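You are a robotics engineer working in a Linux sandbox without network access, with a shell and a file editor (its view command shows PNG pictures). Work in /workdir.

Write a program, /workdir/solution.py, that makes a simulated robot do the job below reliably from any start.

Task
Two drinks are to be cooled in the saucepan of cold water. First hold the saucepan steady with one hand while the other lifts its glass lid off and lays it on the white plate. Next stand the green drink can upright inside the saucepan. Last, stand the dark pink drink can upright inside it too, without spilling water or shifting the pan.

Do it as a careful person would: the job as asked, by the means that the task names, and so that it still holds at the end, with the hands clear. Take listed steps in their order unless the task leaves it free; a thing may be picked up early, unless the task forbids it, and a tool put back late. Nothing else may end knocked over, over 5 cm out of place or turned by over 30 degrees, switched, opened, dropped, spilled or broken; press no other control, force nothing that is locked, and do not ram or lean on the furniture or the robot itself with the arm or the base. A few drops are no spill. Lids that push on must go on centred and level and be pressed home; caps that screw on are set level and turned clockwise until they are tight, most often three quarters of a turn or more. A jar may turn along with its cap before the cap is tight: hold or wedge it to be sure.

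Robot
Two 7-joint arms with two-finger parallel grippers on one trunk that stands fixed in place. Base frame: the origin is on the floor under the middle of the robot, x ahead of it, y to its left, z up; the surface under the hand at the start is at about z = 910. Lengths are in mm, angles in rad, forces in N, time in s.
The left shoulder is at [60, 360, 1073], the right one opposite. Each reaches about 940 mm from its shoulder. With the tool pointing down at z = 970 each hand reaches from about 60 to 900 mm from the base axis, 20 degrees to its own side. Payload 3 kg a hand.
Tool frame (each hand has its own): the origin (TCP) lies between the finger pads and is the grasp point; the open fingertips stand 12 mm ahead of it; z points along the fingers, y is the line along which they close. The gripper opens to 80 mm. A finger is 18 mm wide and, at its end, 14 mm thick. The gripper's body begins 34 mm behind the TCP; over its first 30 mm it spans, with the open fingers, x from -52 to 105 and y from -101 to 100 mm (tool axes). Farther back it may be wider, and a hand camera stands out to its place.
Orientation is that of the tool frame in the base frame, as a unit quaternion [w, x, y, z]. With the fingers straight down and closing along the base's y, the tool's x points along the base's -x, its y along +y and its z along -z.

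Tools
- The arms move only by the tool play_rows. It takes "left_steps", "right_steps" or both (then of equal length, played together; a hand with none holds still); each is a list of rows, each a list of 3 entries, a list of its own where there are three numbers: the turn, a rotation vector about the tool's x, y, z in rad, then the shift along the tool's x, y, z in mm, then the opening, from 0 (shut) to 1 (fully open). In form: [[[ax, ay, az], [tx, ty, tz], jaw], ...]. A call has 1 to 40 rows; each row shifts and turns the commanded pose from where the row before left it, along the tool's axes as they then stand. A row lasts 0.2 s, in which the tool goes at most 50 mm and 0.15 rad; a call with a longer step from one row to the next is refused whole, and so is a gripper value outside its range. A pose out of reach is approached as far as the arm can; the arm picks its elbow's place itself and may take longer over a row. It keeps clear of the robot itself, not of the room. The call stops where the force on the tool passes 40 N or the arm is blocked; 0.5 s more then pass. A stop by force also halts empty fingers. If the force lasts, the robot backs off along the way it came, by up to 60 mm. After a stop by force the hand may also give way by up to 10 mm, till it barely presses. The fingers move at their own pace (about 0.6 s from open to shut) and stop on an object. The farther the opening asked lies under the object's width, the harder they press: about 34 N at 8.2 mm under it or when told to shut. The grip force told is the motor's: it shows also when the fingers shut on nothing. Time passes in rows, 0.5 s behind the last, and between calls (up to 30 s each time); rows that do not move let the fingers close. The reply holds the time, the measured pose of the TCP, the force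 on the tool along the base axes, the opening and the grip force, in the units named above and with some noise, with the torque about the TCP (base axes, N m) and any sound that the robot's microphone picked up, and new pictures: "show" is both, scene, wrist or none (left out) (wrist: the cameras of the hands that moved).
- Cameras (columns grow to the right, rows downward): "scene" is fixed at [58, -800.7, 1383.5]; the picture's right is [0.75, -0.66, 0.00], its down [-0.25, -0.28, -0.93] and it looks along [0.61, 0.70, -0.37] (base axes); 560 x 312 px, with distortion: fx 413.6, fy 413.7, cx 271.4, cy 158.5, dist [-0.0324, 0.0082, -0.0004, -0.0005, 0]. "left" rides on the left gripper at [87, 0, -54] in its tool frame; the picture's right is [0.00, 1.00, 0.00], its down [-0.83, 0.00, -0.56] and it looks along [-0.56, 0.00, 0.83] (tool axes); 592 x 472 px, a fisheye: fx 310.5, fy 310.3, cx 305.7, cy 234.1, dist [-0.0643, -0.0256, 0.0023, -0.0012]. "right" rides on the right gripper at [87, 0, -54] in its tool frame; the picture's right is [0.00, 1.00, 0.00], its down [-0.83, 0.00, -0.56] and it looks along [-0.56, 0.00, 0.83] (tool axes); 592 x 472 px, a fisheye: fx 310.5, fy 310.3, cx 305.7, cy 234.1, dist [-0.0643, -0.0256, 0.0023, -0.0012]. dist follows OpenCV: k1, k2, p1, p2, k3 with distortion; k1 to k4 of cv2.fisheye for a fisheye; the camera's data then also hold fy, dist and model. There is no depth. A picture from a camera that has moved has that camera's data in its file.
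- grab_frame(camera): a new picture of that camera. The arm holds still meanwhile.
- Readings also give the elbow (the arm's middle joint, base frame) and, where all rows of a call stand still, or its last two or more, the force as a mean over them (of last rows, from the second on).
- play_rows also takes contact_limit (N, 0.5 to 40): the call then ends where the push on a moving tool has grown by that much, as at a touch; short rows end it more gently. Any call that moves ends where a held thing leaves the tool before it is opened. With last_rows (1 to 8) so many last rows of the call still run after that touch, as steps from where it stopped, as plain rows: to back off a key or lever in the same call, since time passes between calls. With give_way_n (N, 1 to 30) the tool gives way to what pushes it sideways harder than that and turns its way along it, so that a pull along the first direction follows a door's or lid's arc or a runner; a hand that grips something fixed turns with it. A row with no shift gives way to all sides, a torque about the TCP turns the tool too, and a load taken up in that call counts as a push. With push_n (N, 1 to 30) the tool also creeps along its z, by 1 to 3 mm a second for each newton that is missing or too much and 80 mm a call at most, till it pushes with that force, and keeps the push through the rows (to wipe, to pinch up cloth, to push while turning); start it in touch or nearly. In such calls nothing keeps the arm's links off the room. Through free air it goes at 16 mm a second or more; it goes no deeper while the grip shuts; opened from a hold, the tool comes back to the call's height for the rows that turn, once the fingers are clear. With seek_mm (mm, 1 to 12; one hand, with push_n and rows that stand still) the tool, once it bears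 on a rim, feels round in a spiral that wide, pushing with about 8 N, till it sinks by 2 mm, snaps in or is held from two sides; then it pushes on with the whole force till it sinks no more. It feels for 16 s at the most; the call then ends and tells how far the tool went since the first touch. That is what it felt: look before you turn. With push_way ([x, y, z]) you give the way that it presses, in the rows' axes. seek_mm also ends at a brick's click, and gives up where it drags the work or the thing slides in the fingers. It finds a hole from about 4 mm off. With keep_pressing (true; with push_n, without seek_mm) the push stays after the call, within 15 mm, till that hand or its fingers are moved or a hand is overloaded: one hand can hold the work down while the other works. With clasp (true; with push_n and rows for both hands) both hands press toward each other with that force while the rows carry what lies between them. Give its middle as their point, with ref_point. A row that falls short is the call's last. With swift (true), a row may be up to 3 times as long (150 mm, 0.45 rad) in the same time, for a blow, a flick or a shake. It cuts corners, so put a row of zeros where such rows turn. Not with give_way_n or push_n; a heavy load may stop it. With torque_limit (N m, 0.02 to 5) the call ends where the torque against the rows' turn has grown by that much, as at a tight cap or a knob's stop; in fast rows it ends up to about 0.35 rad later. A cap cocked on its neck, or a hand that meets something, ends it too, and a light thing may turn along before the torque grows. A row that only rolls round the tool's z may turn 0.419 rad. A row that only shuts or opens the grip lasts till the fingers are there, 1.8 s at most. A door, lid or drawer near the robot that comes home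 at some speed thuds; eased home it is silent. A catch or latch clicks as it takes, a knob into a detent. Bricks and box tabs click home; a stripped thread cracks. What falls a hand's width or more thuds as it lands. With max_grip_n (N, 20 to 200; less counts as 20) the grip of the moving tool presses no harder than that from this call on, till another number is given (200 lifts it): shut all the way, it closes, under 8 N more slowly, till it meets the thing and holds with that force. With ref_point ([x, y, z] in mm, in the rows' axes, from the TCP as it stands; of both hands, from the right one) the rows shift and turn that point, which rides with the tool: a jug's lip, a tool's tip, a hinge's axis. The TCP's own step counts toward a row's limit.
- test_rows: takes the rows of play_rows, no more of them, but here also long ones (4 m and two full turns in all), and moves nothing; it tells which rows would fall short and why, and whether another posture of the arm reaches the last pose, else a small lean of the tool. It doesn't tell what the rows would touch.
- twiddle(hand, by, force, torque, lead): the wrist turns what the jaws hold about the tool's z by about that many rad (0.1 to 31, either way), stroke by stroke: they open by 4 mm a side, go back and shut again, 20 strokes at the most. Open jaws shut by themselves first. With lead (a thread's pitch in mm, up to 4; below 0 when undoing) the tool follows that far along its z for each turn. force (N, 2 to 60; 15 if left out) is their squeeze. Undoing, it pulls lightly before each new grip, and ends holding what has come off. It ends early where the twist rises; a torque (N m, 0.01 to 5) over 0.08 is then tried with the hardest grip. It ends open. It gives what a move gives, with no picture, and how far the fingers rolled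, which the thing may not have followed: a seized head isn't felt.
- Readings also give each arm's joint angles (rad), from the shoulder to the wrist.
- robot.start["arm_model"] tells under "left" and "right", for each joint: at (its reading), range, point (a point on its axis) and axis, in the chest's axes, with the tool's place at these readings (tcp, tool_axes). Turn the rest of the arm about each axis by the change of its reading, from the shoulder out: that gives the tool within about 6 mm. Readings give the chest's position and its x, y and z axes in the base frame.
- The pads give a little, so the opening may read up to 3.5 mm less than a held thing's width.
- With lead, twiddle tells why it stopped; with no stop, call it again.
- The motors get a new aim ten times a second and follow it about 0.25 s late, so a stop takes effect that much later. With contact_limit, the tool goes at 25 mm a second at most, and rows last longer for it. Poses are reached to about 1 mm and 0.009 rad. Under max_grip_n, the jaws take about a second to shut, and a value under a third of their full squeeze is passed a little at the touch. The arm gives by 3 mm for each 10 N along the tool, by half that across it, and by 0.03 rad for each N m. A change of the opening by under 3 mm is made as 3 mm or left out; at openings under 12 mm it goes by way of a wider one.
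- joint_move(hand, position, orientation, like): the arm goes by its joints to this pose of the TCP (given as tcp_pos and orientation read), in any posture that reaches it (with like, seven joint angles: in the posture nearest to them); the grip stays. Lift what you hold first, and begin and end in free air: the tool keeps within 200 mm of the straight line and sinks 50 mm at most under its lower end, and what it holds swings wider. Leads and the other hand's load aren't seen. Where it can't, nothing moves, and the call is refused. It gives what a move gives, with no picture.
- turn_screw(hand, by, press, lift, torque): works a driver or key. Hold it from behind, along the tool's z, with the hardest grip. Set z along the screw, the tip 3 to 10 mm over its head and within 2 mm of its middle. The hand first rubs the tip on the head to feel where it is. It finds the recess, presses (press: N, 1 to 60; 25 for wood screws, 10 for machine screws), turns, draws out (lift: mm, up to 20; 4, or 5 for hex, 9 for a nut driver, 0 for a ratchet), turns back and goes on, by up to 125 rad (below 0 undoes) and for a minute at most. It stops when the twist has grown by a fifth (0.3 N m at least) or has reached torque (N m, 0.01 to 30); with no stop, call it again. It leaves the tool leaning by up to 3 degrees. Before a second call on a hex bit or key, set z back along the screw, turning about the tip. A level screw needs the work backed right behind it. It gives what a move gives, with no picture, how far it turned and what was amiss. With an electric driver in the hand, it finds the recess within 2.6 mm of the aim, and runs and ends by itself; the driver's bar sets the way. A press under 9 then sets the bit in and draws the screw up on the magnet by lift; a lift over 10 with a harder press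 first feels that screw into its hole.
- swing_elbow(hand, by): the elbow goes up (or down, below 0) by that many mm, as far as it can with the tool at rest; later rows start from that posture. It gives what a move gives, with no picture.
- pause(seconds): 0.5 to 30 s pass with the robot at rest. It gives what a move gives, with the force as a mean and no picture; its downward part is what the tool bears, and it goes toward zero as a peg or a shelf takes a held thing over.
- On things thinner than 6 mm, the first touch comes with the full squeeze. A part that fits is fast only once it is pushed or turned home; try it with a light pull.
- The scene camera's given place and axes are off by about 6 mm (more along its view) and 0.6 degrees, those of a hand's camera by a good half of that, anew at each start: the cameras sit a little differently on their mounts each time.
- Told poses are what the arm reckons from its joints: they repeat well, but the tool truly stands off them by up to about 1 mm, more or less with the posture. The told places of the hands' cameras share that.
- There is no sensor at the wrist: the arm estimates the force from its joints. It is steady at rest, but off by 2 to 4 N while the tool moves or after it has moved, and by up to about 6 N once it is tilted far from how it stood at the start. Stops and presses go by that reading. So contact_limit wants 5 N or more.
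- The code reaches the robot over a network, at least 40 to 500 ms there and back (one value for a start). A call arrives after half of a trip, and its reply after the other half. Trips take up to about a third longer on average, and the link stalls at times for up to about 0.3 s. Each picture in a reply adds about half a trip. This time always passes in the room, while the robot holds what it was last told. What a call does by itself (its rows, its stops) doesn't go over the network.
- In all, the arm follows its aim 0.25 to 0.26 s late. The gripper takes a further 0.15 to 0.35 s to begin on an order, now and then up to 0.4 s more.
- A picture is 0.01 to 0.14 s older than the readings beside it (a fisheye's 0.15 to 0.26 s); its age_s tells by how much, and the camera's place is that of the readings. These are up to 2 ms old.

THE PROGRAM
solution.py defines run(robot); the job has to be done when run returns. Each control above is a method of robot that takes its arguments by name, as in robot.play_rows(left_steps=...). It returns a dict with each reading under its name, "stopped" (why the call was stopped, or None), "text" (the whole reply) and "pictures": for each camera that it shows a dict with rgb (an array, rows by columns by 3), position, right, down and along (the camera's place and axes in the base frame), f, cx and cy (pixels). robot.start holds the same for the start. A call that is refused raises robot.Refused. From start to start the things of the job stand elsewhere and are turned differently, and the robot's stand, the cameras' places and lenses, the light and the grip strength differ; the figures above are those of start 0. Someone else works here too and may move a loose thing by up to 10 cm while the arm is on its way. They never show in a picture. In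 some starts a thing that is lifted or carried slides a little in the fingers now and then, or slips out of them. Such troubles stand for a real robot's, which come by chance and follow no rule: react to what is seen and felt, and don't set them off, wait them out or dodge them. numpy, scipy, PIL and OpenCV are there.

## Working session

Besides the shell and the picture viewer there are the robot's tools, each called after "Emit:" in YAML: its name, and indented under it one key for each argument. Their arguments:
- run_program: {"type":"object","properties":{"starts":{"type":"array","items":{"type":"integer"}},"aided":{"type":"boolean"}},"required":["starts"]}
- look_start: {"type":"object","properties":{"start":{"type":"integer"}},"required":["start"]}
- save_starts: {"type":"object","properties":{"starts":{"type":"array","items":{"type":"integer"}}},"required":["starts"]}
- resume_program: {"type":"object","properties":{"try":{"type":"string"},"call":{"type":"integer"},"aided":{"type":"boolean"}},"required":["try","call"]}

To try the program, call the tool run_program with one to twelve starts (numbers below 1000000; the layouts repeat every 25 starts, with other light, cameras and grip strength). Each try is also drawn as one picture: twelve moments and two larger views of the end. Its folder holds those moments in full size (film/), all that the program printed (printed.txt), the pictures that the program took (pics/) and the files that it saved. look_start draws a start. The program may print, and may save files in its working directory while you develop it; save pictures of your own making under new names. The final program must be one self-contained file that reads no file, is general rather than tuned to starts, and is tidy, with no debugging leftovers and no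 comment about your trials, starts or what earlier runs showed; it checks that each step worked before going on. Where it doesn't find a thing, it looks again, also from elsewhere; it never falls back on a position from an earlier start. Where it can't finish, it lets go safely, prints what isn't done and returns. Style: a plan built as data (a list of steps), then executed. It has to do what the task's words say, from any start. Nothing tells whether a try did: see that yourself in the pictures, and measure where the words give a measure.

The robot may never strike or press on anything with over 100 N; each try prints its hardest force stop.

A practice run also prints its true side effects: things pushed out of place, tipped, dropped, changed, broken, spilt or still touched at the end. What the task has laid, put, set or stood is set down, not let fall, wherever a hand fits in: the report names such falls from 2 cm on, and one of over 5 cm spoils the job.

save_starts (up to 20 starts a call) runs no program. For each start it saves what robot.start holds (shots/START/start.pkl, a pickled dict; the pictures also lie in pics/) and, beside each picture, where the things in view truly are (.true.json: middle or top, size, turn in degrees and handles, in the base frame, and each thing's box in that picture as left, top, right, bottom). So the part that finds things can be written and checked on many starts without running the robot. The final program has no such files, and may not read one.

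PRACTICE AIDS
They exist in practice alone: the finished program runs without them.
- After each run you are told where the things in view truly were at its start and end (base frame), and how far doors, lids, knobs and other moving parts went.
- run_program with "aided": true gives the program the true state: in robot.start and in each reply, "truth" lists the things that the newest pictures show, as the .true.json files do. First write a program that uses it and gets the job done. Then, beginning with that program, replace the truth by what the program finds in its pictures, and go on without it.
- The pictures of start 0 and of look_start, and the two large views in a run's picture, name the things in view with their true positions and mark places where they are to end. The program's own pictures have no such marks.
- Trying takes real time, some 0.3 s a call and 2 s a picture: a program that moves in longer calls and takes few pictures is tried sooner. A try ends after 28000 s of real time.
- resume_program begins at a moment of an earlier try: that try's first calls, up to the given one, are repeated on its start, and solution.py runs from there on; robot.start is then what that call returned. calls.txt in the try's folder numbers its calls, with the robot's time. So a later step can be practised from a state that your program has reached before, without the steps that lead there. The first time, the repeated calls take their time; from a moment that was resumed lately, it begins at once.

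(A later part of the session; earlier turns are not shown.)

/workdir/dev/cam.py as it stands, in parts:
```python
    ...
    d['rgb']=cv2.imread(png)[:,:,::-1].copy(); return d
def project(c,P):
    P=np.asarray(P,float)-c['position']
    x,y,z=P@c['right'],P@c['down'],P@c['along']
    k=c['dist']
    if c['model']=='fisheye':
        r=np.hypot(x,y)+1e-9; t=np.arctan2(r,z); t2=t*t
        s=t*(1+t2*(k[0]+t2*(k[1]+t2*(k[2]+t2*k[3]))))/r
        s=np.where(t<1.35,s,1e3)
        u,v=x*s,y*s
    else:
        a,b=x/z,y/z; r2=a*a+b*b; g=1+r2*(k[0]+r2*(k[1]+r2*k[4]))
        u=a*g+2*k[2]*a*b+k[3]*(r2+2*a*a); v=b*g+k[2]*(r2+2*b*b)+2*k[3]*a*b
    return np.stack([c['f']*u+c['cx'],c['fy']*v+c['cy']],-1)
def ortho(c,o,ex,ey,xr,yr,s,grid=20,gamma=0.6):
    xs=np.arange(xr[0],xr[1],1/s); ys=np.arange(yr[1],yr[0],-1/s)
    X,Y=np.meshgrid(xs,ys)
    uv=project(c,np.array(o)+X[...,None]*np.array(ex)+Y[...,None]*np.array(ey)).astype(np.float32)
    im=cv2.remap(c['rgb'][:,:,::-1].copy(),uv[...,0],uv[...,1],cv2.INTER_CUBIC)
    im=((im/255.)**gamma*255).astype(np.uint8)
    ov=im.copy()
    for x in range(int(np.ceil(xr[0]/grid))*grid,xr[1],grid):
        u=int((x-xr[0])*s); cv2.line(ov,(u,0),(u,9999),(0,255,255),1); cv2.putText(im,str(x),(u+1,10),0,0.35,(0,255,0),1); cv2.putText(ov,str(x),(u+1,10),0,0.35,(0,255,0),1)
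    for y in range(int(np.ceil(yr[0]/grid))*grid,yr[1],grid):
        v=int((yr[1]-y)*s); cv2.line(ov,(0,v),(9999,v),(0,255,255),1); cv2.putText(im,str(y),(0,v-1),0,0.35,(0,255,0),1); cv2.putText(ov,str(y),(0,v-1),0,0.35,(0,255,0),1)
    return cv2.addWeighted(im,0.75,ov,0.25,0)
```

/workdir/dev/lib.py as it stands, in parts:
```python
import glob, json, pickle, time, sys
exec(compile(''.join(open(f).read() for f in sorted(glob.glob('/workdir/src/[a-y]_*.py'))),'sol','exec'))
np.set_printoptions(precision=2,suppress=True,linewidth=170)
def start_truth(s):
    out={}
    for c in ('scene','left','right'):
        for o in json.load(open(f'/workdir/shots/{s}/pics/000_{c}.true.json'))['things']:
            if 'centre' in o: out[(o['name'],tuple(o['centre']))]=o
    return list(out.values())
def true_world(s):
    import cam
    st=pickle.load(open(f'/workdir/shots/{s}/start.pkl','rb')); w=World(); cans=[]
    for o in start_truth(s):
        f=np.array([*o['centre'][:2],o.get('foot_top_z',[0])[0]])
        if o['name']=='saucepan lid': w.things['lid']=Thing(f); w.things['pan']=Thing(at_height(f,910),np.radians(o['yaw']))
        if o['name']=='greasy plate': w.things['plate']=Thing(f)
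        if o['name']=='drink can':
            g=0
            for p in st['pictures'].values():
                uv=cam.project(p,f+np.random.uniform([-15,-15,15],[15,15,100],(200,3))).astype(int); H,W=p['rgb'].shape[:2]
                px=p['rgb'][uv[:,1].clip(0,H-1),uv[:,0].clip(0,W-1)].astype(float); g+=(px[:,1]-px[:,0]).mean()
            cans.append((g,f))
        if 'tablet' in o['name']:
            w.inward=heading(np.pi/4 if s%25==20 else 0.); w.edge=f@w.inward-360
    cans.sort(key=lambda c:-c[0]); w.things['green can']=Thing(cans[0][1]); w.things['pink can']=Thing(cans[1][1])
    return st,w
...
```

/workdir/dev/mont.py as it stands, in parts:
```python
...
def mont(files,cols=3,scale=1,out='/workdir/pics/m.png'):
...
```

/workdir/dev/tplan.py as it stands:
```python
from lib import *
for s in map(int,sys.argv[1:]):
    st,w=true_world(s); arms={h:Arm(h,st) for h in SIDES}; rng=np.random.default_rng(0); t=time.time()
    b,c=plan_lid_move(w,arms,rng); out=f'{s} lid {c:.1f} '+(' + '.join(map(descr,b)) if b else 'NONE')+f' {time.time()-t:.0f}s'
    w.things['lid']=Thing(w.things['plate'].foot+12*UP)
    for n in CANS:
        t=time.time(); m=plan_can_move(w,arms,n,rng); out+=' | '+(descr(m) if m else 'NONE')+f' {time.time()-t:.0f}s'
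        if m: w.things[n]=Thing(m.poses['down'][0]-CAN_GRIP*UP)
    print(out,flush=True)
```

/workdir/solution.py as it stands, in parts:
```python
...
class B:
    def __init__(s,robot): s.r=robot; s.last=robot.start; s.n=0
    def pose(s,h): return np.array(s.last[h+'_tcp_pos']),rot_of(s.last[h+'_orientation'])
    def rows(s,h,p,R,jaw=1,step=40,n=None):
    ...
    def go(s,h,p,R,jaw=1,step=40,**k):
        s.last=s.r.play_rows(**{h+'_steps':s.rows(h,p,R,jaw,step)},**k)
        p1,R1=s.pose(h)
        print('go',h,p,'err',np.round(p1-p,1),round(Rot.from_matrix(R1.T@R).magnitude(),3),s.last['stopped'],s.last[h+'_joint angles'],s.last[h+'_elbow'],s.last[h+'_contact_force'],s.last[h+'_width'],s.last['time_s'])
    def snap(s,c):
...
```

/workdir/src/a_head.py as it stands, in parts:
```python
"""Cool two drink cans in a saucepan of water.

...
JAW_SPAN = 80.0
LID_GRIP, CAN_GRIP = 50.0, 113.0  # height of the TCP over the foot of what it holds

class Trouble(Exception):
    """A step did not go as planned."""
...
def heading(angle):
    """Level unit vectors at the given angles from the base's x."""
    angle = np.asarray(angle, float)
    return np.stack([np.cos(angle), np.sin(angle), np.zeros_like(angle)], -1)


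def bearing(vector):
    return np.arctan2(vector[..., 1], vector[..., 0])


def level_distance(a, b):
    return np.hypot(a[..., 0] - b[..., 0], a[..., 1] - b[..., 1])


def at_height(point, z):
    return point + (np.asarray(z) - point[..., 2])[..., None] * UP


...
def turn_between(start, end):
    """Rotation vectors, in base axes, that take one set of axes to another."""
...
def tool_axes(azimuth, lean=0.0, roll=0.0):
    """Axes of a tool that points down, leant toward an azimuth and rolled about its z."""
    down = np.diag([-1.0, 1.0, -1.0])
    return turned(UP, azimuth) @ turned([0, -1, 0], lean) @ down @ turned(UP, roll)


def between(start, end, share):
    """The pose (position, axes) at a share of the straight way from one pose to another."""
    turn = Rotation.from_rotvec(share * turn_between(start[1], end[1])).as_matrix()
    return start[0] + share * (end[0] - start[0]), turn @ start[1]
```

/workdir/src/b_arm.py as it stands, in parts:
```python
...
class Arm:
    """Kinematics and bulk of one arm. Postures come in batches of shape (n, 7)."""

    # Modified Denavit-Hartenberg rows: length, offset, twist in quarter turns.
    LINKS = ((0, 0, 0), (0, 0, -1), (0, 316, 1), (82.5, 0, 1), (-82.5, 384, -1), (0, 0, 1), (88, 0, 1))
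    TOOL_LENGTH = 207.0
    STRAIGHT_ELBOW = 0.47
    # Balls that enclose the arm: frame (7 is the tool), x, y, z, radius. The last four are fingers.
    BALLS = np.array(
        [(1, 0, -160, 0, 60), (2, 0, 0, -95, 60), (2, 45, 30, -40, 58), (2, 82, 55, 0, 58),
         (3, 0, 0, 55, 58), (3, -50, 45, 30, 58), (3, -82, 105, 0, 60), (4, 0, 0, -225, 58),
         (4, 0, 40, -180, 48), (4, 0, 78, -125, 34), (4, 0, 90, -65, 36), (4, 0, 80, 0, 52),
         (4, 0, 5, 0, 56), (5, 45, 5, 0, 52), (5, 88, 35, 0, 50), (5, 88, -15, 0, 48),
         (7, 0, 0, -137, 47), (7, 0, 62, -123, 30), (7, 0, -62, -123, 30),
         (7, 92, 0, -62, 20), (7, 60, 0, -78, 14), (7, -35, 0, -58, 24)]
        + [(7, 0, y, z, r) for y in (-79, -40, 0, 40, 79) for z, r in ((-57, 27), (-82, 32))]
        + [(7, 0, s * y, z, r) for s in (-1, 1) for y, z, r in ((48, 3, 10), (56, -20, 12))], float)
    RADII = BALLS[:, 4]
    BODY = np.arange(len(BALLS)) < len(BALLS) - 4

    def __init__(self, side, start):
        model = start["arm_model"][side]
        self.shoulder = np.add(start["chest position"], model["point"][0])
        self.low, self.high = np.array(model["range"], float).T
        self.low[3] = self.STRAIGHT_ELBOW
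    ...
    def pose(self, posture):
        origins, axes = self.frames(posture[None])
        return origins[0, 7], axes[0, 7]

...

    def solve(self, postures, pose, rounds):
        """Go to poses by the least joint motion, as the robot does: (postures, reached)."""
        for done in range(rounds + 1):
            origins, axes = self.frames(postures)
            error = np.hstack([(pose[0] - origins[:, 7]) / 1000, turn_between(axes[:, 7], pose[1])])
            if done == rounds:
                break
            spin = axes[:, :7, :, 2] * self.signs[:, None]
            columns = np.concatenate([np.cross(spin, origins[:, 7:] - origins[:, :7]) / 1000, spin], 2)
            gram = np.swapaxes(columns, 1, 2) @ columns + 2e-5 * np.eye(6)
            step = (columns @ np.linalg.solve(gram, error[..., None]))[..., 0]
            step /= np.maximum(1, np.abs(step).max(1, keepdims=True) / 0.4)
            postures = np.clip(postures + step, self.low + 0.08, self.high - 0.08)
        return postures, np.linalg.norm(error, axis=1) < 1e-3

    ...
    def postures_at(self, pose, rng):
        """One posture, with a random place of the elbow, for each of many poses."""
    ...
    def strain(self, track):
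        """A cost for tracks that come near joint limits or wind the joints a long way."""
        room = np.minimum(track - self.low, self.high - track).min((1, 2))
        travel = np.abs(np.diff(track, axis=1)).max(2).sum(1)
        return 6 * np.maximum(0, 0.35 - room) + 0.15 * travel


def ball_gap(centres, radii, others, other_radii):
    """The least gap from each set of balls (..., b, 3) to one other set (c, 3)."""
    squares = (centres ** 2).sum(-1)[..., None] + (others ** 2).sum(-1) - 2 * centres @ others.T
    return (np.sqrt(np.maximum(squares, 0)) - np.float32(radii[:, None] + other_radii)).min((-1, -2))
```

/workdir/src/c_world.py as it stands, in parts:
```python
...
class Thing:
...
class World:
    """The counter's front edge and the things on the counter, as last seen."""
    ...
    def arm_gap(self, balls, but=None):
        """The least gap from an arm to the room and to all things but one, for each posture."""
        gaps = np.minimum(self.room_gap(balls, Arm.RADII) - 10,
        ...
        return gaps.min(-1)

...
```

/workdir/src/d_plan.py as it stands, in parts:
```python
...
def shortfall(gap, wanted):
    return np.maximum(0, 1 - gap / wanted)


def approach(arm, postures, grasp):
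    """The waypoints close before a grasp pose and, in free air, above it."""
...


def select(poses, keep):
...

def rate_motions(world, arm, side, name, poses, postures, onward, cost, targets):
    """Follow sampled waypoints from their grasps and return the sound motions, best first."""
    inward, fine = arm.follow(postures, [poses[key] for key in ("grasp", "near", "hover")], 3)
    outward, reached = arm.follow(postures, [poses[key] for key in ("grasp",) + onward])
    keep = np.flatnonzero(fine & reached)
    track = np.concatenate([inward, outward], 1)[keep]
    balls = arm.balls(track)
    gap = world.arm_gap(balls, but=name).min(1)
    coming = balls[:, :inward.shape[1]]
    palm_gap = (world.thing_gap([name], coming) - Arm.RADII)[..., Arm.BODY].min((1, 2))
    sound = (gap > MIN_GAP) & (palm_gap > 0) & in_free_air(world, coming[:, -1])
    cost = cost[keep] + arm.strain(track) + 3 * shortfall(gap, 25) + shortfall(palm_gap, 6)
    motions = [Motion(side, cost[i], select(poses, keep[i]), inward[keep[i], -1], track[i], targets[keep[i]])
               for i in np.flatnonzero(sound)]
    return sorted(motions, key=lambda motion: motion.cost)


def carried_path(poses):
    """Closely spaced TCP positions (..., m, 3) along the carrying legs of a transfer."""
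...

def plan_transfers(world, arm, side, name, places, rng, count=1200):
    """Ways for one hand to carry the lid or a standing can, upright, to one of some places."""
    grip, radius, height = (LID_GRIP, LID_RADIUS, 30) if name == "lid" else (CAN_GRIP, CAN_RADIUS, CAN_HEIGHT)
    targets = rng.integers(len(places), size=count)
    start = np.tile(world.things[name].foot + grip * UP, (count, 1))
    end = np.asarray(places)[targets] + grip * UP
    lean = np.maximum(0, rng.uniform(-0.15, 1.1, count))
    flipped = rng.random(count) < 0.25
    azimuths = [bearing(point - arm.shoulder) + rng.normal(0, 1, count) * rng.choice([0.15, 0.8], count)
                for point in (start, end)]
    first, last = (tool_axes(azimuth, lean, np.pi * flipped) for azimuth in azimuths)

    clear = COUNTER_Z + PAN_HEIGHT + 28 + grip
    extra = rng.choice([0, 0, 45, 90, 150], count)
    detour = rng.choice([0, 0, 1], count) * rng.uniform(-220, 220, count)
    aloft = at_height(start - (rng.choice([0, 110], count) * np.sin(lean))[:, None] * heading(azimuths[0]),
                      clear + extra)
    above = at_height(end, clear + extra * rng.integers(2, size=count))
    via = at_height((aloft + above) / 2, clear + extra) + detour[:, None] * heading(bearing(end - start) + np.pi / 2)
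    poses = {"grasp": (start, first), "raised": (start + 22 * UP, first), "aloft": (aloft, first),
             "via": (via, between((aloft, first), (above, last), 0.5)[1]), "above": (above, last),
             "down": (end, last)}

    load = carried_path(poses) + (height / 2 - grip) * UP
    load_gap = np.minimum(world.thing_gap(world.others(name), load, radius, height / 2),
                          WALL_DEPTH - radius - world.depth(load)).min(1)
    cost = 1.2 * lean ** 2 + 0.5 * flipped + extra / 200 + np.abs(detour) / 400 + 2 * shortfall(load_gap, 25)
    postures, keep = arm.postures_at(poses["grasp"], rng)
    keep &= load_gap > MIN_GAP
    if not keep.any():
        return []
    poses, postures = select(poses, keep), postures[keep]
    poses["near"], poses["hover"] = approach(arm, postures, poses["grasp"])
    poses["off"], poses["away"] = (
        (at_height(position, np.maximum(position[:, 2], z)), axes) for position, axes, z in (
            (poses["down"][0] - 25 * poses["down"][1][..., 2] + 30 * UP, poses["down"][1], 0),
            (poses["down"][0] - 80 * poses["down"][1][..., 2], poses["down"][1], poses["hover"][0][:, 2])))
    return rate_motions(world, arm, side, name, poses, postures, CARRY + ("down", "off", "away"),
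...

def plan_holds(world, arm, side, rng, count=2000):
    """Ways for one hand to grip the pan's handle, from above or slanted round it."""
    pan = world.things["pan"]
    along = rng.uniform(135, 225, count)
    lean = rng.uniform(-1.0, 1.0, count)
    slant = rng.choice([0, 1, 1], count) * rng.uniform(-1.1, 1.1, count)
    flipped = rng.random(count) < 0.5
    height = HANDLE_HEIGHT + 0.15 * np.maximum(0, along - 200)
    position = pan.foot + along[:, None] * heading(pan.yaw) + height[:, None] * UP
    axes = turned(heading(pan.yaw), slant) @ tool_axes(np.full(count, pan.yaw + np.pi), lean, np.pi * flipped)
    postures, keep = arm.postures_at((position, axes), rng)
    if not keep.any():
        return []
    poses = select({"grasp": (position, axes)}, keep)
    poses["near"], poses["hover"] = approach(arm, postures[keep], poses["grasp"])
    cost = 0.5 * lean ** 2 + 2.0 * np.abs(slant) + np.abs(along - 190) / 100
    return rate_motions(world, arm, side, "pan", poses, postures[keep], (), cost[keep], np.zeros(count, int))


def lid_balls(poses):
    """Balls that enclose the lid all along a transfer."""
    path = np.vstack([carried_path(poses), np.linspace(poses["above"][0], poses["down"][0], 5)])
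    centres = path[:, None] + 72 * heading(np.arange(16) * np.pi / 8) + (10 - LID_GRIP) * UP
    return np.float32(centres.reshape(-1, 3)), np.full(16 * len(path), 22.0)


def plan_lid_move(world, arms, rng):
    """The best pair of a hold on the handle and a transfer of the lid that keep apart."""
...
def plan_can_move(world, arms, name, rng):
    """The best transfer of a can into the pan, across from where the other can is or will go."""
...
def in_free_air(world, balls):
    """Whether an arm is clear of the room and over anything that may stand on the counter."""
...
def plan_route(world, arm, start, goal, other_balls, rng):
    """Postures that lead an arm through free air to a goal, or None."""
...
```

```bash
cd /workdir/src; python3 - <<'E'
import re
def sub(f,a,b):
    s=open(f).read(); assert a in s,(f,a); open(f,'w').write(s.replace(a,b))
sub('a_head.py','50.0, 113.0','50.0, 117.0')
sub('b_arm.py',"""        + [(7, 0, y, z, r) for y in (-79, -40, 0, 40, 79) for z, r in ((-57, 27), (-82, 32))]
""","""        + [(7, 0, y, -58 + abs(y) / 20, 26) for y in range(-81, 82, 27)]
        + [(7, 0, y, -82, 32) for y in range(-78, 79, 39)]
""")
sub('d_plan.py',"""for azimuth in azimuths)

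""","""for azimuth in azimuths)
    short = 4 * np.sin(lean)[:, None] * (name != "lid")  # keeps a leant palm off the can's rim
    start, end = start - short * heading(azimuths[0]), end - short * heading(azimuths[1])

""")
sub('../dev/lib.py',"""        if 'tablet' in o['name']:
            w.inward=heading(np.pi/4 if s%25==20 else 0.); w.edge=f@w.inward-360
""","""    w.inward=heading(np.pi/4 if s%25==20 else 0.); w.edge=TAB[s%25]-360
""")
sub('../dev/lib.py',"def start_truth","TAB=[780,730,630,730,730,730,730,780,730,780,730,730,780,830,730,730,580,780,780,630,830,730,780,730,780]\ndef start_truth")
E
cat > ../dev/ed.py <<'E'
def sub(f,a,b):
    f='/workdir/src/'+f
    s=open(f).read(); assert s.count(a)==1,(f,a,s.count(a)); open(f,'w').write(s.replace(a,b))
E
cd ../dev; export OMP_NUM_THREADS=1 OPENBLAS_NUM_THREADS=1; python3 tplan.py $(seq 0 12) > /tmp/a & python3 tplan.py $(seq 13 24) > /tmp/b; wait; cat /tmp/a /tmp/b
```

```text
0 lid 2.1 r c1.1 lean29 sl-27 cam-0.2 + l c1.0 lean10 sl0 cam-0.2 h1079 2s | l c1.2 lean17 sl0 cam-0.3 h1146 4s | r c1.6 lean15 sl0 cam-0.3 h1191 0s
1 lid 1.1 r c0.2 lean3 sl0 cam-0.1 + l c0.9 lean3 sl0 cam-0.0 h1079 2s | l c1.2 lean6 sl0 cam-0.1 h1146 3s | l c1.7 lean23 sl0 cam-0.4 h1191 0s
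2 lid 1.4 r c0.5 lean12 sl8 cam-0.2 + l c0.9 lean1 sl0 cam-0.0 h1079 2s | l c4.7 lean56 sl0 cam-0.8 h1191 1s | r c1.6 lean3 sl0 cam-0.1 h1191 1s
3 lid 2.0 r c1.1 lean22 sl-20 cam0.1 + l c0.9 lean0 sl0 cam0.0 h1079 3s | l c1.1 lean6 sl0 cam-0.1 h1146 6s | l c1.4 lean4 sl0 cam-0.1 h1191 1s
4 lid 1.2 r c0.2 lean14 sl0 cam-0.2 + l c1.0 lean10 sl0 cam-0.2 h1079 2s | NONE 0s | l c1.2 lean17 sl0 cam-0.3 h1146 2s
5 lid 2.7 r c0.7 lean3 sl0 cam0.1 + l c2.0 lean34 sl0 cam-0.6 h1079 4s | l c1.5 lean25 sl0 cam-0.4 h1146 2s | r c2.8 lean47 sl0 cam-0.7 h1236 0s
6 lid 5.1 r c2.4 lean42 sl29 cam-0.5 + l c2.1 lean28 sl0 cam-0.5 h1229 5s | l c1.4 lean29 sl0 cam-0.5 h1146 5s | r c1.6 lean9 sl0 cam-0.2 h1146 1s
7 lid 1.2 r c0.2 lean14 sl0 cam-0.2 + l c1.1 lean17 sl0 cam-0.3 h1079 2s | l c1.2 lean13 sl0 cam-0.2 h1146 2s | r c3.7 lean61 sl0 cam-0.9 h1146 0s
8 lid 2.5 r c1.1 lean24 sl-20 cam-0.2 + l c1.3 lean18 sl0 cam-0.3 h1079 3s | l c1.2 lean13 sl0 cam-0.2 h1146 2s | r c4.8 lean48 sl0 cam-0.7 h1191 0s
9 lid 1.3 r c0.2 lean14 sl0 cam-0.2 + l c1.1 lean11 sl0 cam-0.2 h1079 2s | l c1.4 lean22 sl0 cam-0.4 h1146 3s | l c1.7 lean31 sl0 cam-0.5 h1191 1s
10 lid 2.1 r c1.0 lean17 sl-16 cam0.1 + l c1.0 lean0 sl0 cam0.0 h1079 2s | l c1.1 lean6 sl0 cam-0.1 h1146 3s | l c1.8 lean22 sl0 cam-0.4 h1191 0s
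11 lid 1.1 r c0.2 lean0 sl0 cam0.0 + l c0.9 lean4 sl0 cam-0.1 h1079 2s | l c1.2 lean13 sl0 cam-0.2 h1146 5s | r c1.5 lean6 sl0 cam-0.1 h1191 0s
12 lid 6.0 r c2.1 lean26 sl-26 cam0.0 + l c1.3 lean29 sl0 cam-0.5 h1079 3s | l c1.3 lean22 sl0 cam-0.4 h1146 2s | l c3.2 lean44 sl0 cam-0.7 h1236 0s
13 lid 2.6 r c0.8 lean17 sl-17 cam-0.1 + l c1.3 lean33 sl0 cam-0.5 h1079 3s | l c1.2 lean13 sl0 cam-0.2 h1146 3s | l c1.6 lean23 sl0 cam-0.4 h1191 0s
14 lid 5.6 r c2.6 lean56 sl-47 cam0.4 + l c2.1 lean28 sl0 cam-0.5 h1229 4s | r c1.2 lean7 sl0 cam-0.1 h1146 3s | r c2.7 lean41 sl0 cam-0.7 h1191 0s
15 lid 2.7 r c1.7 lean39 sl-38 cam0.2 + l c1.0 lean3 sl0 cam-0.0 h1079 2s | l c2.7 lean55 sl0 cam-0.8 h1146 2s | r c2.3 lean41 sl0 cam-0.7 h1191 0s
16 lid 3.8 r c0.5 lean33 sl0 cam-0.5 + l c3.3 lean0 sl0 cam0.0 h1124 8s | l c3.4 lean42 sl0 cam-0.7 h1146 6s | l c1.3 lean0 sl0 cam0.0 h1146 1s
17 lid 1.2 r c0.2 lean13 sl0 cam-0.2 + l c1.1 lean15 sl0 cam-0.3 h1079 2s | l c2.0 lean39 sl0 cam-0.6 h1191 4s | r c1.7 lean23 sl0 cam-0.4 h1191 0s
18 lid 1.9 l c0.5 lean36 sl0 cam-0.6 + r c1.4 lean11 sl0 cam-0.2 h1124 3s | l c1.2 lean7 sl0 cam-0.1 h1146 3s | r c2.6 lean34 sl0 cam-0.6 h1236 0s
19 lid 1.6 r c0.6 lean27 sl0 cam0.5 + l c1.0 lean1 sl0 cam-0.0 h1079 2s | l c1.7 lean32 sl0 cam-0.5 h1146 5s | l c2.2 lean36 sl0 cam-0.6 h1191 1s
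20 lid 5.7 r c2.4 lean41 sl-41 cam0.0 + l c1.0 lean6 sl0 cam-0.1 h1079 1s | l c1.1 lean5 sl0 cam-0.1 h1146 2s | l c2.1 lean34 sl0 cam-0.6 h1191 0s
21 lid 1.5 r c0.4 lean17 sl0 cam0.3 + l c1.0 lean5 sl0 cam-0.1 h1079 2s | l c1.1 lean5 sl0 cam-0.1 h1146 3s | r c2.6 lean46 sl0 cam-0.7 h1146 0s
22 lid 1.1 r c0.2 lean0 sl0 cam0.0 + l c1.0 lean3 sl0 cam-0.0 h1079 2s | r c1.4 lean23 sl0 cam-0.4 h1146 2s | r c2.3 lean35 sl0 cam-0.6 h1191 0s
23 lid 1.4 r c0.2 lean14 sl0 cam-0.2 + l c1.3 lean22 sl0 cam-0.4 h1079 2s | l c1.8 lean35 sl0 cam-0.6 h1146 2s | r c1.9 lean20 sl0 cam-0.3 h1191 0s
24 lid 5.2 r c2.6 lean56 sl-47 cam0.4 + l c1.8 lean21 sl0 cam-0.4 h1169 1s | l c1.3 lean26 sl0 cam-0.4 h1146 2s | l c3.6 lean54 sl0 cam-0.8 h1191 0s
```

```bash
cd /workdir/dev; python3 - <<'E'
from ed import sub
sub('b_arm.py','''    def solve(self''','''    def may_reach(self, pose):
        """A quick test of poses against the arm's length alone."""
        offset = pose[0] - self.TOOL_LENGTH * pose[1][..., 2] - self.shoulder
        axial = (offset * pose[1][..., 2]).sum(-1)
        radial = np.sqrt(np.maximum((offset ** 2).sum(-1) - axial ** 2, 0))
        return np.hypot(axial, radial - self.LINKS[6][0]) < self.WRIST_REACH

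    def solve(self''')
sub('b_arm.py','''    STRAIGHT_ELBOW = 0.47
''','''    WRIST_REACH = 717.0
    STRAIGHT_ELBOW = 0.47
''')
sub('d_plan.py','places, rng, count=1200)','places, rng, count=40000)')
sub('d_plan.py','side, rng, count=2000)','side, rng, count=20000)')
sub('d_plan.py','rng.uniform(-0.15, 1.1, count)','rng.uniform(-0.15, 1.15, count)')
sub('d_plan.py','''    load = carried_path(poses)''','''    cost = 1.2 * lean ** 2 + 0.5 * flipped + extra / 200 + np.abs(detour) / 400
    keep = within_reach(arm, poses, 1500)
    poses, cost, targets = select(poses, keep), cost[keep], targets[keep]
    load = carried_path(poses)''')
sub('d_plan.py','''    cost = 1.2 * lean ** 2 + 0.5 * flipped + extra / 200 + np.abs(detour) / 400 + 2 * shortfall(load_gap, 25)
''','''    cost += 2 * shortfall(load_gap, 25)
''')
sub('d_plan.py','''def rate_motions(''','''def within_reach(arm, poses, limit):
    """Indices of the first samples whose waypoints all lie within the arm's length."""
    return np.flatnonzero(np.all([arm.may_reach(pose) for pose in poses.values()], 0))[:limit]


def rate_motions(''')
sub('d_plan.py','''    postures, keep = arm.postures_at((position, axes), rng)
    if not keep.any():
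        return []
    poses = select({"grasp": (position, axes)}, keep)
    poses["near"], poses["hover"] = approach(arm, postures[keep], poses["grasp"])
    cost = 0.5 * lean ** 2 + 2.0 * np.abs(slant) + np.abs(along - 190) / 100
    return''','''    cost = 0.5 * lean ** 2 + 2.0 * np.abs(slant) + np.abs(along - 190) / 100
    poses = {"grasp": (position, axes)}
    keep = within_reach(arm, poses, 3000)
    poses, cost = select(poses, keep), cost[keep]
    postures, keep = arm.postures_at(poses["grasp"], rng)
    if not keep.any():
        return []
    poses = select(poses, keep)
    poses["near"], poses["hover"] = approach(arm, postures[keep], poses["grasp"])
    return''')
E
export OMP_NUM_THREADS=1 OPENBLAS_NUM_THREADS=1; python3 tplan.py 2 4 7 8 12 > /tmp/a & python3 tplan.py 14 16 20 24 > /tmp/b; wait; cat /tmp/a /tmp/b
cat > m4.py <<'E'
from lib import *; import cam; from mont import mont
# mean pictures on planes fixed to the counter
def mean(o,ex,ey,xr,yr,sc,cams):
    acc=0;n=0
    for s in range(40):
        if s%25==20: continue
        for c in cams:
            v=cam.load(f'../shots/{s}/pics/000_{c}.png')
            acc=acc+cam.ortho(v,np.add(o,[TAB[s%25]-360,0,0]),ex,ey,xr,yr,sc).astype(float); n+=1
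    return (acc/n).astype(np.uint8)
ims=[mean([0,0,910],[1,0,0],[0,1,0],(-60,700),(-200,-150),2,c) for c in (['right'],['scene'])]
ims+=[np.hstack([mean([d,0,0],[0,1,0],[0,0,1],(0,90),(1090,1220),2,['scene']) for d in (490,510,530,550,570,590,610,630)])]
mont(ims,1)
im=np.vstack([np.pad(i,((0,4),(0,1520-i.shape[1]),(0,0))) for i in ims]); cv2.imwrite('../pics/m.png',im)
E
python3 m4.py
```

```text
2 lid 1.4 r c0.5 lean25 sl0 cam-0.4 + l c0.9 lean0 sl0 cam0.0 h1079 3s | l c4.6 lean58 sl0 cam-0.8 h1146 8s | l c1.5 lean14 sl0 cam-0.2 h1191 2s
4 lid 1.2 r c0.2 lean14 sl0 cam-0.2 + l c1.0 lean8 sl0 cam-0.1 h1079 3s | r c5.8 lean60 sl0 cam-0.9 h1236 4s | l c1.7 lean17 sl0 cam-0.3 h1146 2s
7 lid 1.3 r c0.3 lean20 sl0 cam-0.3 + l c1.0 lean10 sl0 cam-0.2 h1079 3s | l c1.2 lean12 sl0 cam-0.2 h1146 4s | r c3.1 lean57 sl0 cam-0.8 h1146 1s
8 lid 2.3 r c0.4 lean18 sl0 cam0.3 + l c1.7 lean27 sl0 cam-0.5 h1124 4s | l c1.2 lean12 sl0 cam-0.2 h1146 4s | r c4.1 lean56 sl0 cam-0.8 h1236 1s
12 lid 6.0 r c2.1 lean26 sl-26 cam0.1 + l c1.5 lean33 sl0 cam-0.5 h1079 11s | l c1.3 lean19 sl0 cam-0.3 h1146 7s | l c2.8 lean35 sl0 cam-0.6 h1191 1s
14 lid 6.2 r c2.8 lean56 sl-48 cam0.4 + l c1.9 lean29 sl0 cam-0.5 h1124 17s | r c1.2 lean0 sl0 cam0.0 h1146 5s | r c2.7 lean40 sl0 cam-0.6 h1191 0s
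16 lid 3.7 r c0.4 lean33 sl0 cam-0.5 + l c3.3 lean0 sl0 cam0.0 h1229 11s | l c3.2 lean48 sl0 cam-0.7 h1146 9s | l c1.3 lean5 sl0 cam-0.1 h1146 2s
20 lid 3.8 r c2.5 lean48 sl-48 cam0.1 + l c1.1 lean4 sl0 cam-0.1 h1079 2s | l c1.1 leannan sl0 cam0.0 h1146 4s | l c1.8 lean32 sl0 cam-0.5 h1191 1s
24 lid 4.4 r c2.1 lean48 sl-45 cam0.3 + l c2.0 lean24 sl0 cam-0.4 h1229 2s | l c1.2 lean14 sl0 cam-0.2 h1146 6s | l c4.1 lean32 sl0 cam-0.5 h1191 0s/workdir/dev/lib.py:29: RuntimeWarning: invalid value encountered in arccos
  return f"{m.side[0]} c{m.cost:.1f} lean{np.degrees(np.arccos(-R[2,2])):.0f} sl{np.degrees(np.arcsin(R[2,1])):.0f} cam{R[2,0]:.1f}"+(f" h{m.poses['via'][0][2]:.0f}" if 'via' in m.poses else '')
```

View /workdir/pics/m.png

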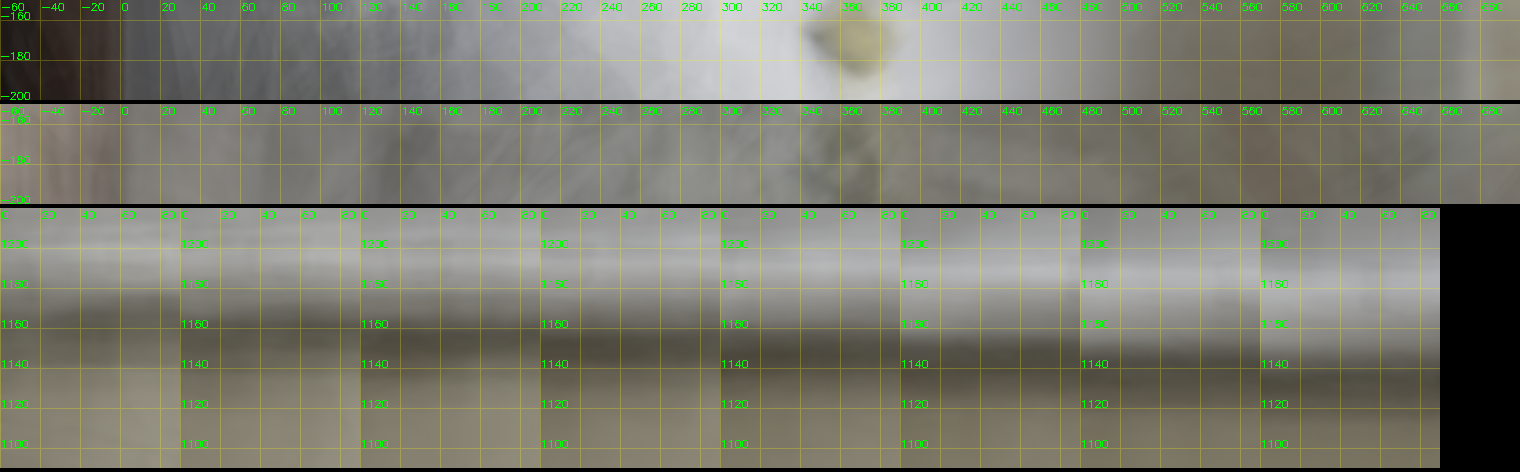

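```bash
cd /workdir/dev; python3 - <<'E'
import cam, numpy as np
for s,n,e,pts in ((20,[.7071,.7071,0],470,[((494,140),1178),((462,55),1178),((468,300),910)]),(24,[1,0,0],420,[((405,73),1178),((525,106),1178)])):
  c=cam.load(f'../shots/{s}/pics/000_scene.png')
  for (u,v),z in pts:
    d=c['along']+c['right']*(u-c['cx'])/c['f']+c['down']*(v-c['cy'])/c['f']; p=c['position']+d*(z-c['position'][2])/d[2]; print(s,p,p@n-e)
E
cd ../src; cat > f_hands.py <<'E'
# ---------------------------------------------------------------- moving the hands

class Hands:
    """Turns poses into the robot's calls and keeps its newest readings."""

    ROW_TIME = 0.2

    def __init__(self, robot):
        self.robot = robot
        self.readings = robot.start
        self.opening = {side: JAW_SPAN for side in SIDES}

    def pose(self, side):
        w, x, y, z = self.readings[f"{side}_orientation"]
        return np.array(self.readings[f"{side}_tcp_pos"], float), Rotation.from_quat([x, y, z, w]).as_matrix()

    def posture(self, side):
        return np.array(self.readings[f"{side}_joint angles"], float)

    def width(self, side):
        return self.readings[f"{side}_width"]

    def play(self, side, rows, **options):
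        """Play rows, 40 to a call; returns why the robot stopped, or None."""
        for first in range(0, len(rows), 40):
            self.readings = self.robot.play_rows(**{f"{side}_steps": rows[first:first + 40]}, **options)
            if self.readings["stopped"]:
                return self.readings["stopped"]
        return None

    def move(self, side, poses, speed=140.0, **options):
        """Go in straight, eased legs through poses; returns why the robot stopped, or None."""
        rows, start = [], self.pose(side)
        for end in poses:
            turn = np.linalg.norm(turn_between(start[1], end[1]))
            count = 1 + int(max(np.linalg.norm(end[0] - start[0]) / (speed * self.ROW_TIME), turn / 0.09))
            shares = np.arange(1, count + 1) / count
            last = start
            for share in shares - 0.08 * np.sin(2 * np.pi * shares):
                now = between(start, end, share)
                rows.append([(turn_between(last[1], now[1]) @ last[1]).tolist(),
                             ((now[0] - last[0]) @ last[1]).tolist(), self.opening[side] / JAW_SPAN])
                last = now
            start = end
        return self.play(side, rows, **options)

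    def go(self, side, *poses, speed=140.0):
        """Move through poses and make sure that the last one was reached."""
        stopped = self.move(side, poses, speed)
        if stopped or np.linalg.norm(self.pose(side)[0] - poses[-1][0]) > 8:
            raise Trouble(f"the {side} hand did not get there: {stopped or 'it fell short'}")

    def grip(self, side, opening, **options):
        """Open or shut the fingers and return how far apart they end."""
        self.opening[side] = float(min(opening, JAW_SPAN))
        self.play(side, [[[0, 0, 0], [0, 0, 0], self.opening[side] / JAW_SPAN]] * 3, **options)
        return self.width(side)

    def swing(self, side, arm, route):
        """Move by the joints along a route of postures, in pieces that leave no doubt of the way."""
        for start, end in zip(route, route[1:]):
            for posture in np.linspace(start, end, 2 + int(np.abs(end - start)[:6].max() / 0.9))[1:]:
                position, axes = arm.pose(posture)
                x, y, z, w = Rotation.from_matrix(axes).as_quat().tolist()
                self.readings = self.robot.joint_move(hand=side, position=position.tolist(),
                                                      orientation=[w, x, y, z], like=posture.tolist())
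                if self.readings["stopped"]:
                    raise Trouble(f"the {side} arm was stopped: {self.readings['stopped']}")


E
cat > g_job.py <<'E'
# ---------------------------------------------------------------- the job

class Job:
    def __init__(self, robot):
        self.robot = robot
        self.hands = Hands(robot)
        self.arms = {side: Arm(side, robot.start) for side in SIDES}
        self.world = World()
        self.rng = np.random.default_rng(0)

    def balls(self, side):
        return self.arms[side].balls(self.hands.posture(side))

    def travel(self, side, posture):
        route = plan_route(self.world, self.arms[side], self.hands.posture(side), posture,
                           self.balls(OTHER[side]), self.rng)
        if route is None:
            raise Trouble(f"the {side} arm has no free way")
        self.hands.swing(side, self.arms[side], route)

    def watch(self, side, point, avoid=None):
        """Put a hand where its camera looks down on a point, clear of the other arm's track."""
        other = self.balls(OTHER[side])
        if avoid is not None:
            other = np.vstack([other, *self.arms[OTHER[side]].balls(avoid)])
        self.travel(side, plan_lookout(self.world, self.arms[side], self.hands.posture(side), point, other, self.rng))

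    def reach(self, motion, name):
        side = motion.side
        planned = self.world.things[name].foot
        self.travel(side, motion.entry)
        self.look("hover " + name)
        shift = self.world.things[name].foot - planned
        if np.linalg.norm(shift) > 10:
            return None
        self.hands.go(side, motion.poses["near"])
        self.look("near " + name, [side])
        shift = self.world.things[name].foot - planned
        if np.linalg.norm(shift) > 10:
            self.hands.go(side, motion.poses["hover"])
            return None
        self.hands.go(side, motion.poses["grasp"], speed=50)
        self.look("at " + name, [side])
        shift = self.world.things[name].foot - planned
        if np.linalg.norm(shift) > 10:
            self.hands.go(side, motion.poses["near"], motion.poses["hover"])
            return None
        return self.hands.grip(side, 0, max_grip_n=20 if name == "pan" else 45)

    def carry(self, motion, name):
        side, poses = motion.side, motion.poses
        self.hands.go(side, poses["raised"], speed=40)
        self.look("raised " + name)
        self.hands.go(side, poses["aloft"], poses["via"], speed=110)
        self.look("via " + name)
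        self.hands.go(side, poses["above"], speed=110)
        self.look("above " + name)
        position, axes = poses["down"]
        self.hands.move(side, [(position + 15 * UP, axes)], 25, contact_limit=7)
        self.look("low " + name, [side])
        self.hands.move(side, [(position - 15 * UP, axes)], 7, contact_limit=6)
        self.hands.grip(side, self.hands.width(side) + 18)
        self.look("put " + name, [side])
        self.hands.go(side, poses["off"], speed=50)
        self.hands.opening[side] = JAW_SPAN
        self.hands.go(side, poses["away"])
        self.look("away " + name)

    def run(self):
        things = self.world.things
        self.look("start", [])
        self.watch("left", things["plate"].foot)
        self.watch("right", things["pan"].foot)
        self.look("survey")
        while True:
            (hold, transfer), cost = plan_lid_move(self.world, self.arms, self.rng)
            self.watch(transfer.side, things["pan"].foot, hold.track)
            if self.reach(hold, "pan"):
                break
        self.reach(transfer, "lid")
        self.carry(transfer, "lid")
        self.watch(transfer.side, things["plate"].foot, hold.track)
        self.hands.grip(hold.side, JAW_SPAN)
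        self.hands.go(hold.side, hold.poses["near"], hold.poses["hover"], speed=80)
        for name in CANS:
            for _ in range(3):
                motion = plan_can_move(self.world, self.arms, name, self.rng)
                self.watch(OTHER[motion.side], things["pan"].foot, motion.track)
                if self.reach(motion, name):
                    self.carry(motion, name)
                    break


def run(robot):
    Job(robot).run()
E
cat >> d_plan.py <<'E'
def plan_lookout(world, arm, posture, point, other_balls, rng, count=500):
    """A posture in free air, well clear of some balls, from which the camera sees a point."""
    spot = point + rng.uniform(0, 480, count)[:, None] * heading(rng.uniform(-np.pi, np.pi, count))
    spot = at_height(spot, COUNTER_Z + rng.uniform(340, 470, count))
    away = level_distance(spot, point)
    outward = bearing(spot - arm.shoulder)
    azimuth = bearing(point - spot + 120 * heading(outward))
    lean = np.clip(np.arctan2(away, 400) - 0.45 + rng.normal(0, 0.1, count), 0, 0.6)
    postures, keep = arm.postures_at((spot, tool_axes(azimuth, lean)), rng)
    balls = arm.balls(postures)
    keep &= in_free_air(world, balls) & (world.arm_gap(balls) > 60) & (spot[:, 0] > arm.shoulder[0] + 100)
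    costs = away / 150 + 0.3 * np.abs(postures - posture).max(1) + np.abs(postures[:, 2]) + arm.strain(postures[:, None])
    for index in np.flatnonzero(keep)[np.argsort(costs[keep])]:
        if ball_gap(balls[index], Arm.RADII, other_balls, np.resize(Arm.RADII, len(other_balls))) > 70:
            return postures[index]
    return np.array([-0.6, -0.7, 0.0, 2.2, 0.0, 1.55, -0.6])  # tucked in on its own side


E
cat > ../dev/z_truth.py <<'E'

import pickle, time, traceback
np.set_printoptions(precision=1,suppress=True,linewidth=200)
_n=[0]
def _look(self,tag,cams=("scene","left","right")):
    r=self.robot.start
    if cams:
        rows={h+'_steps':[[[0,0,0],[0,0,0],self.hands.opening[h]/80]] for h in SIDES if h in cams}
        r=self.hands.readings=self.robot.play_rows(**rows,show='both' if 'scene' in cams else 'wrist')
    pickle.dump(dict(r,tag=tag),open(f'look{_n[0]:02d}.pkl','wb')); _n[0]+=1
    w=self.world; cans=[]; msg=''
    for o in r['truth']:
        if 'foot_top_z' not in o: continue
        f=np.array([*o['centre'][:2],o['foot_top_z'][0]])
        if 'tablet' not in o['name']: msg+=f" {o['name'][-5:]}{f}y{o['yaw']:.0f}t{o['tilt']}"
        if o['name']=='saucepan lid': w.things['lid']=Thing(f)
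        if o['name']=='saucepan': y=np.radians(o['yaw']); w.things['pan']=Thing(f-83*heading(y),y)
        if o['name']=='greasy plate': w.things['plate']=Thing(f)
        if o['name']=='drink can': cans.append(f)
        if 'tablet' in o['name'] and w.edge is None:
            w.inward=heading(np.pi/4 if f[1]>200 else 0.); w.edge=f@w.inward-360
    print('LOOK',_n[0]-1,tag,list(r['pictures']),msg)
    if not cams:
        if w.edge is None: w.inward=heading(0.);w.edge=370
        def green(f):
            g=0
            for p in r['pictures'].values():
                uv=project(p,f+np.random.uniform([-15,-15,15],[15,15,100],(200,3))).astype(int); H,W=p['rgb'].shape[:2]
                px=p['rgb'][uv[:,1].clip(0,H-1),uv[:,0].clip(0,W-1)].astype(float); g+=(px[:,1]-px[:,0]).mean()
            return -g
        cans.sort(key=green)
        for n,f in zip(CANS,cans): w.things[n]=Thing(f)
    elif len(cans)==2:
        d=[[level_distance(w.things[n].foot,f) for f in cans] for n in CANS]
        if min(d[0][1],d[1][0])<min(d[0][0],d[1][1]): cans=cans[::-1]
        for n,f in zip(CANS,cans): w.things[n]=Thing(f)
    elif cans and tag.endswith('can'): w.things[tag.split(' ',1)[1]]=Thing(cans[0])
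Job.look=_look
class Log:
    def __init__(s,r): s.r=r; s.start=r.start; s.Refused=r.Refused
    def __getattr__(s,n):
        def f(**k):
            o=getattr(s.r,n)(**k); h=k.get('hand') or ('left' if 'left_steps' in k else 'right')
            if 'show' not in k and 'time_s' in o: print(f"  {o['time_s']} {n} {h}",o[h+'_tcp_pos'],'F',o[h+'_contact_force'],'w',o[h+'_width'],o[h+'_grasp_force'],'oF',o[OTHER[h]+'_contact_force'],('dq %.2f'%np.abs(np.subtract(k['like'],o[h+'_joint angles'])).max()) if 'like' in k else '',o['stopped'] or '',{a:b for a,b in o.items() if a not in s.start} or '')
            return o
        return f
def run(robot):
    j=Job(Log(robot))
    try: j.run()
    except Exception: traceback.print_exc(file=__import__('sys').stdout); j.look('fail'); robot.pause(seconds=2); j.look('fail')
    print('\n'*1500)
E
cd ..; python3 - <<'E'
import glob,re
cam=open('dev/cam.py').read(); proj=cam[cam.index('def project'):cam.index('def ortho')]
open('solution.py','w').write(''.join(open(f).read() for f in sorted(glob.glob('src/[a-y]_*.py')))+proj+open('dev/z_truth.py').read())
E
```

```text
20 [ 986.41080443  534.31134728 1178.        ] 605.3026334727917
20 [ 425.72603709 1039.64413696 1178.        ] 566.1632500720095
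20 [1028.88398975  512.59173066  910.        ] 619.9774819066624
24 [ 975.88956814 1262.22990774 1178.        ] 555.8895681447507
24 [1059.45242637  -88.84657894 1178.        ] 639.4524263701442
```

Emit:
run_program:
  starts: [0]
  aided: true

```text
start 0: the program ran to its end; ended at 187 s after 79 calls; force stops 0; side effects: none; picture: runs/004_start0/film.png
truly, at the start (base frame, mm): saucepan middle [560.0, -330.0, 959.0], turned -52.0 degrees; saucepan lid middle [508.0, -265.0, 1025.0], turned -52.0 degrees; greasy plate middle [642.0, 200.0, 920.0], turned 168.0 degrees; drink can middle [840.0, 143.0, 977.0], turned 81.0 degrees; saucepan top [508.0, -265.0, 915.0], turned -52.0 degrees; drink can middle [787.0, -81.0, 977.0], turned -69.0 degrees; dishwasher tablet middle [780.0, -230.0, 917.0], turned 115.0 degrees; dishwasher tablet middle [780.0, -290.0, 917.0], turned 90.0 degrees; dishwasher tablet middle [780.0, -170.0, 917.0], turned 140.0 degrees
truly, at the end (base frame, mm): saucepan middle [560.0, -330.0, 959.0], turned -52.0 degrees; saucepan lid middle [642.0, 200.0, 952.0], turned 18.0 degrees; greasy plate middle [642.0, 200.0, 920.0], turned 168.0 degrees; drink can middle [542.0, -245.0, 982.0], turned 17.0 degrees; saucepan top [508.0, -265.0, 915.0], turned -52.0 degrees; drink can middle [477.0, -285.0, 982.0], turned -48.0 degrees; dishwasher tablet middle [780.0, -290.0, 917.0], turned 90.0 degrees; dishwasher tablet middle [780.0, -230.0, 917.0], turned 115.0 degrees; dishwasher tablet middle [780.0, -170.0, 917.0], turned 140.0 degrees
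truly, parts that move: top kitchen sink unit drawer slides from 0 (shut) to 475 (open) mm: 0 at the start, 0 to 0 on the way, 0 at the end; second kitchen sink unit drawer slides from 0 (shut) to 475 (open) mm: 0 at the start, 0 to 0 on the way, 0 at the end
 far along as the tool got"}
  180.1 play_rows right [475.6, -285.6, 1032.1] F [0.1, -0.6, -1.3] w 75.4 0.0 oF [-1.9, -0.4, -0.6]   {'left_mean force': [-1.89, -0.34, -0.61], 'right_mean force': [0.07, -0.67, -1.71], "right joints allow a turn about the tool's z of": [3.491, -3.665]}
LOOK 30 put pink can ['right']  cepan[ 560. -330.  910.]y-52t0 n lid[642. 200. 922.]y18t0 plate[642. 200. 910.]y168t0 k can[ 542. -245.  915.]y17t0 k can[ 477. -285.  915.]y-48t0
  183.5 play_rows right [470.7, -288.9, 1086.3] F [0.1, -0.8, 0.2] w 75.4 0.1 oF [0.5, -0.5, 0.0]   {"right joints allow a turn about the tool's z of": [3.491, -3.84]}
  185.0 play_rows right [462.4, -298.2, 1165.1] F [0.7, -0.5, -1.1] w 80.1 0.1 oF [0.4, -0.3, -0.5]   {"right joints allow a turn about the tool's z of": [3.665, -3.84]}
LOOK 31 away pink can ['scene', 'right', 'left']  cepan[ 560. -330.  910.]y-52t0 n lid[642. 200. 922.]y18t0 plate[642. 200. 910.]y168t0 k can[ 542. -245.  915.]y17t0 k can[ 477. -285.  915.]y-48t0
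```

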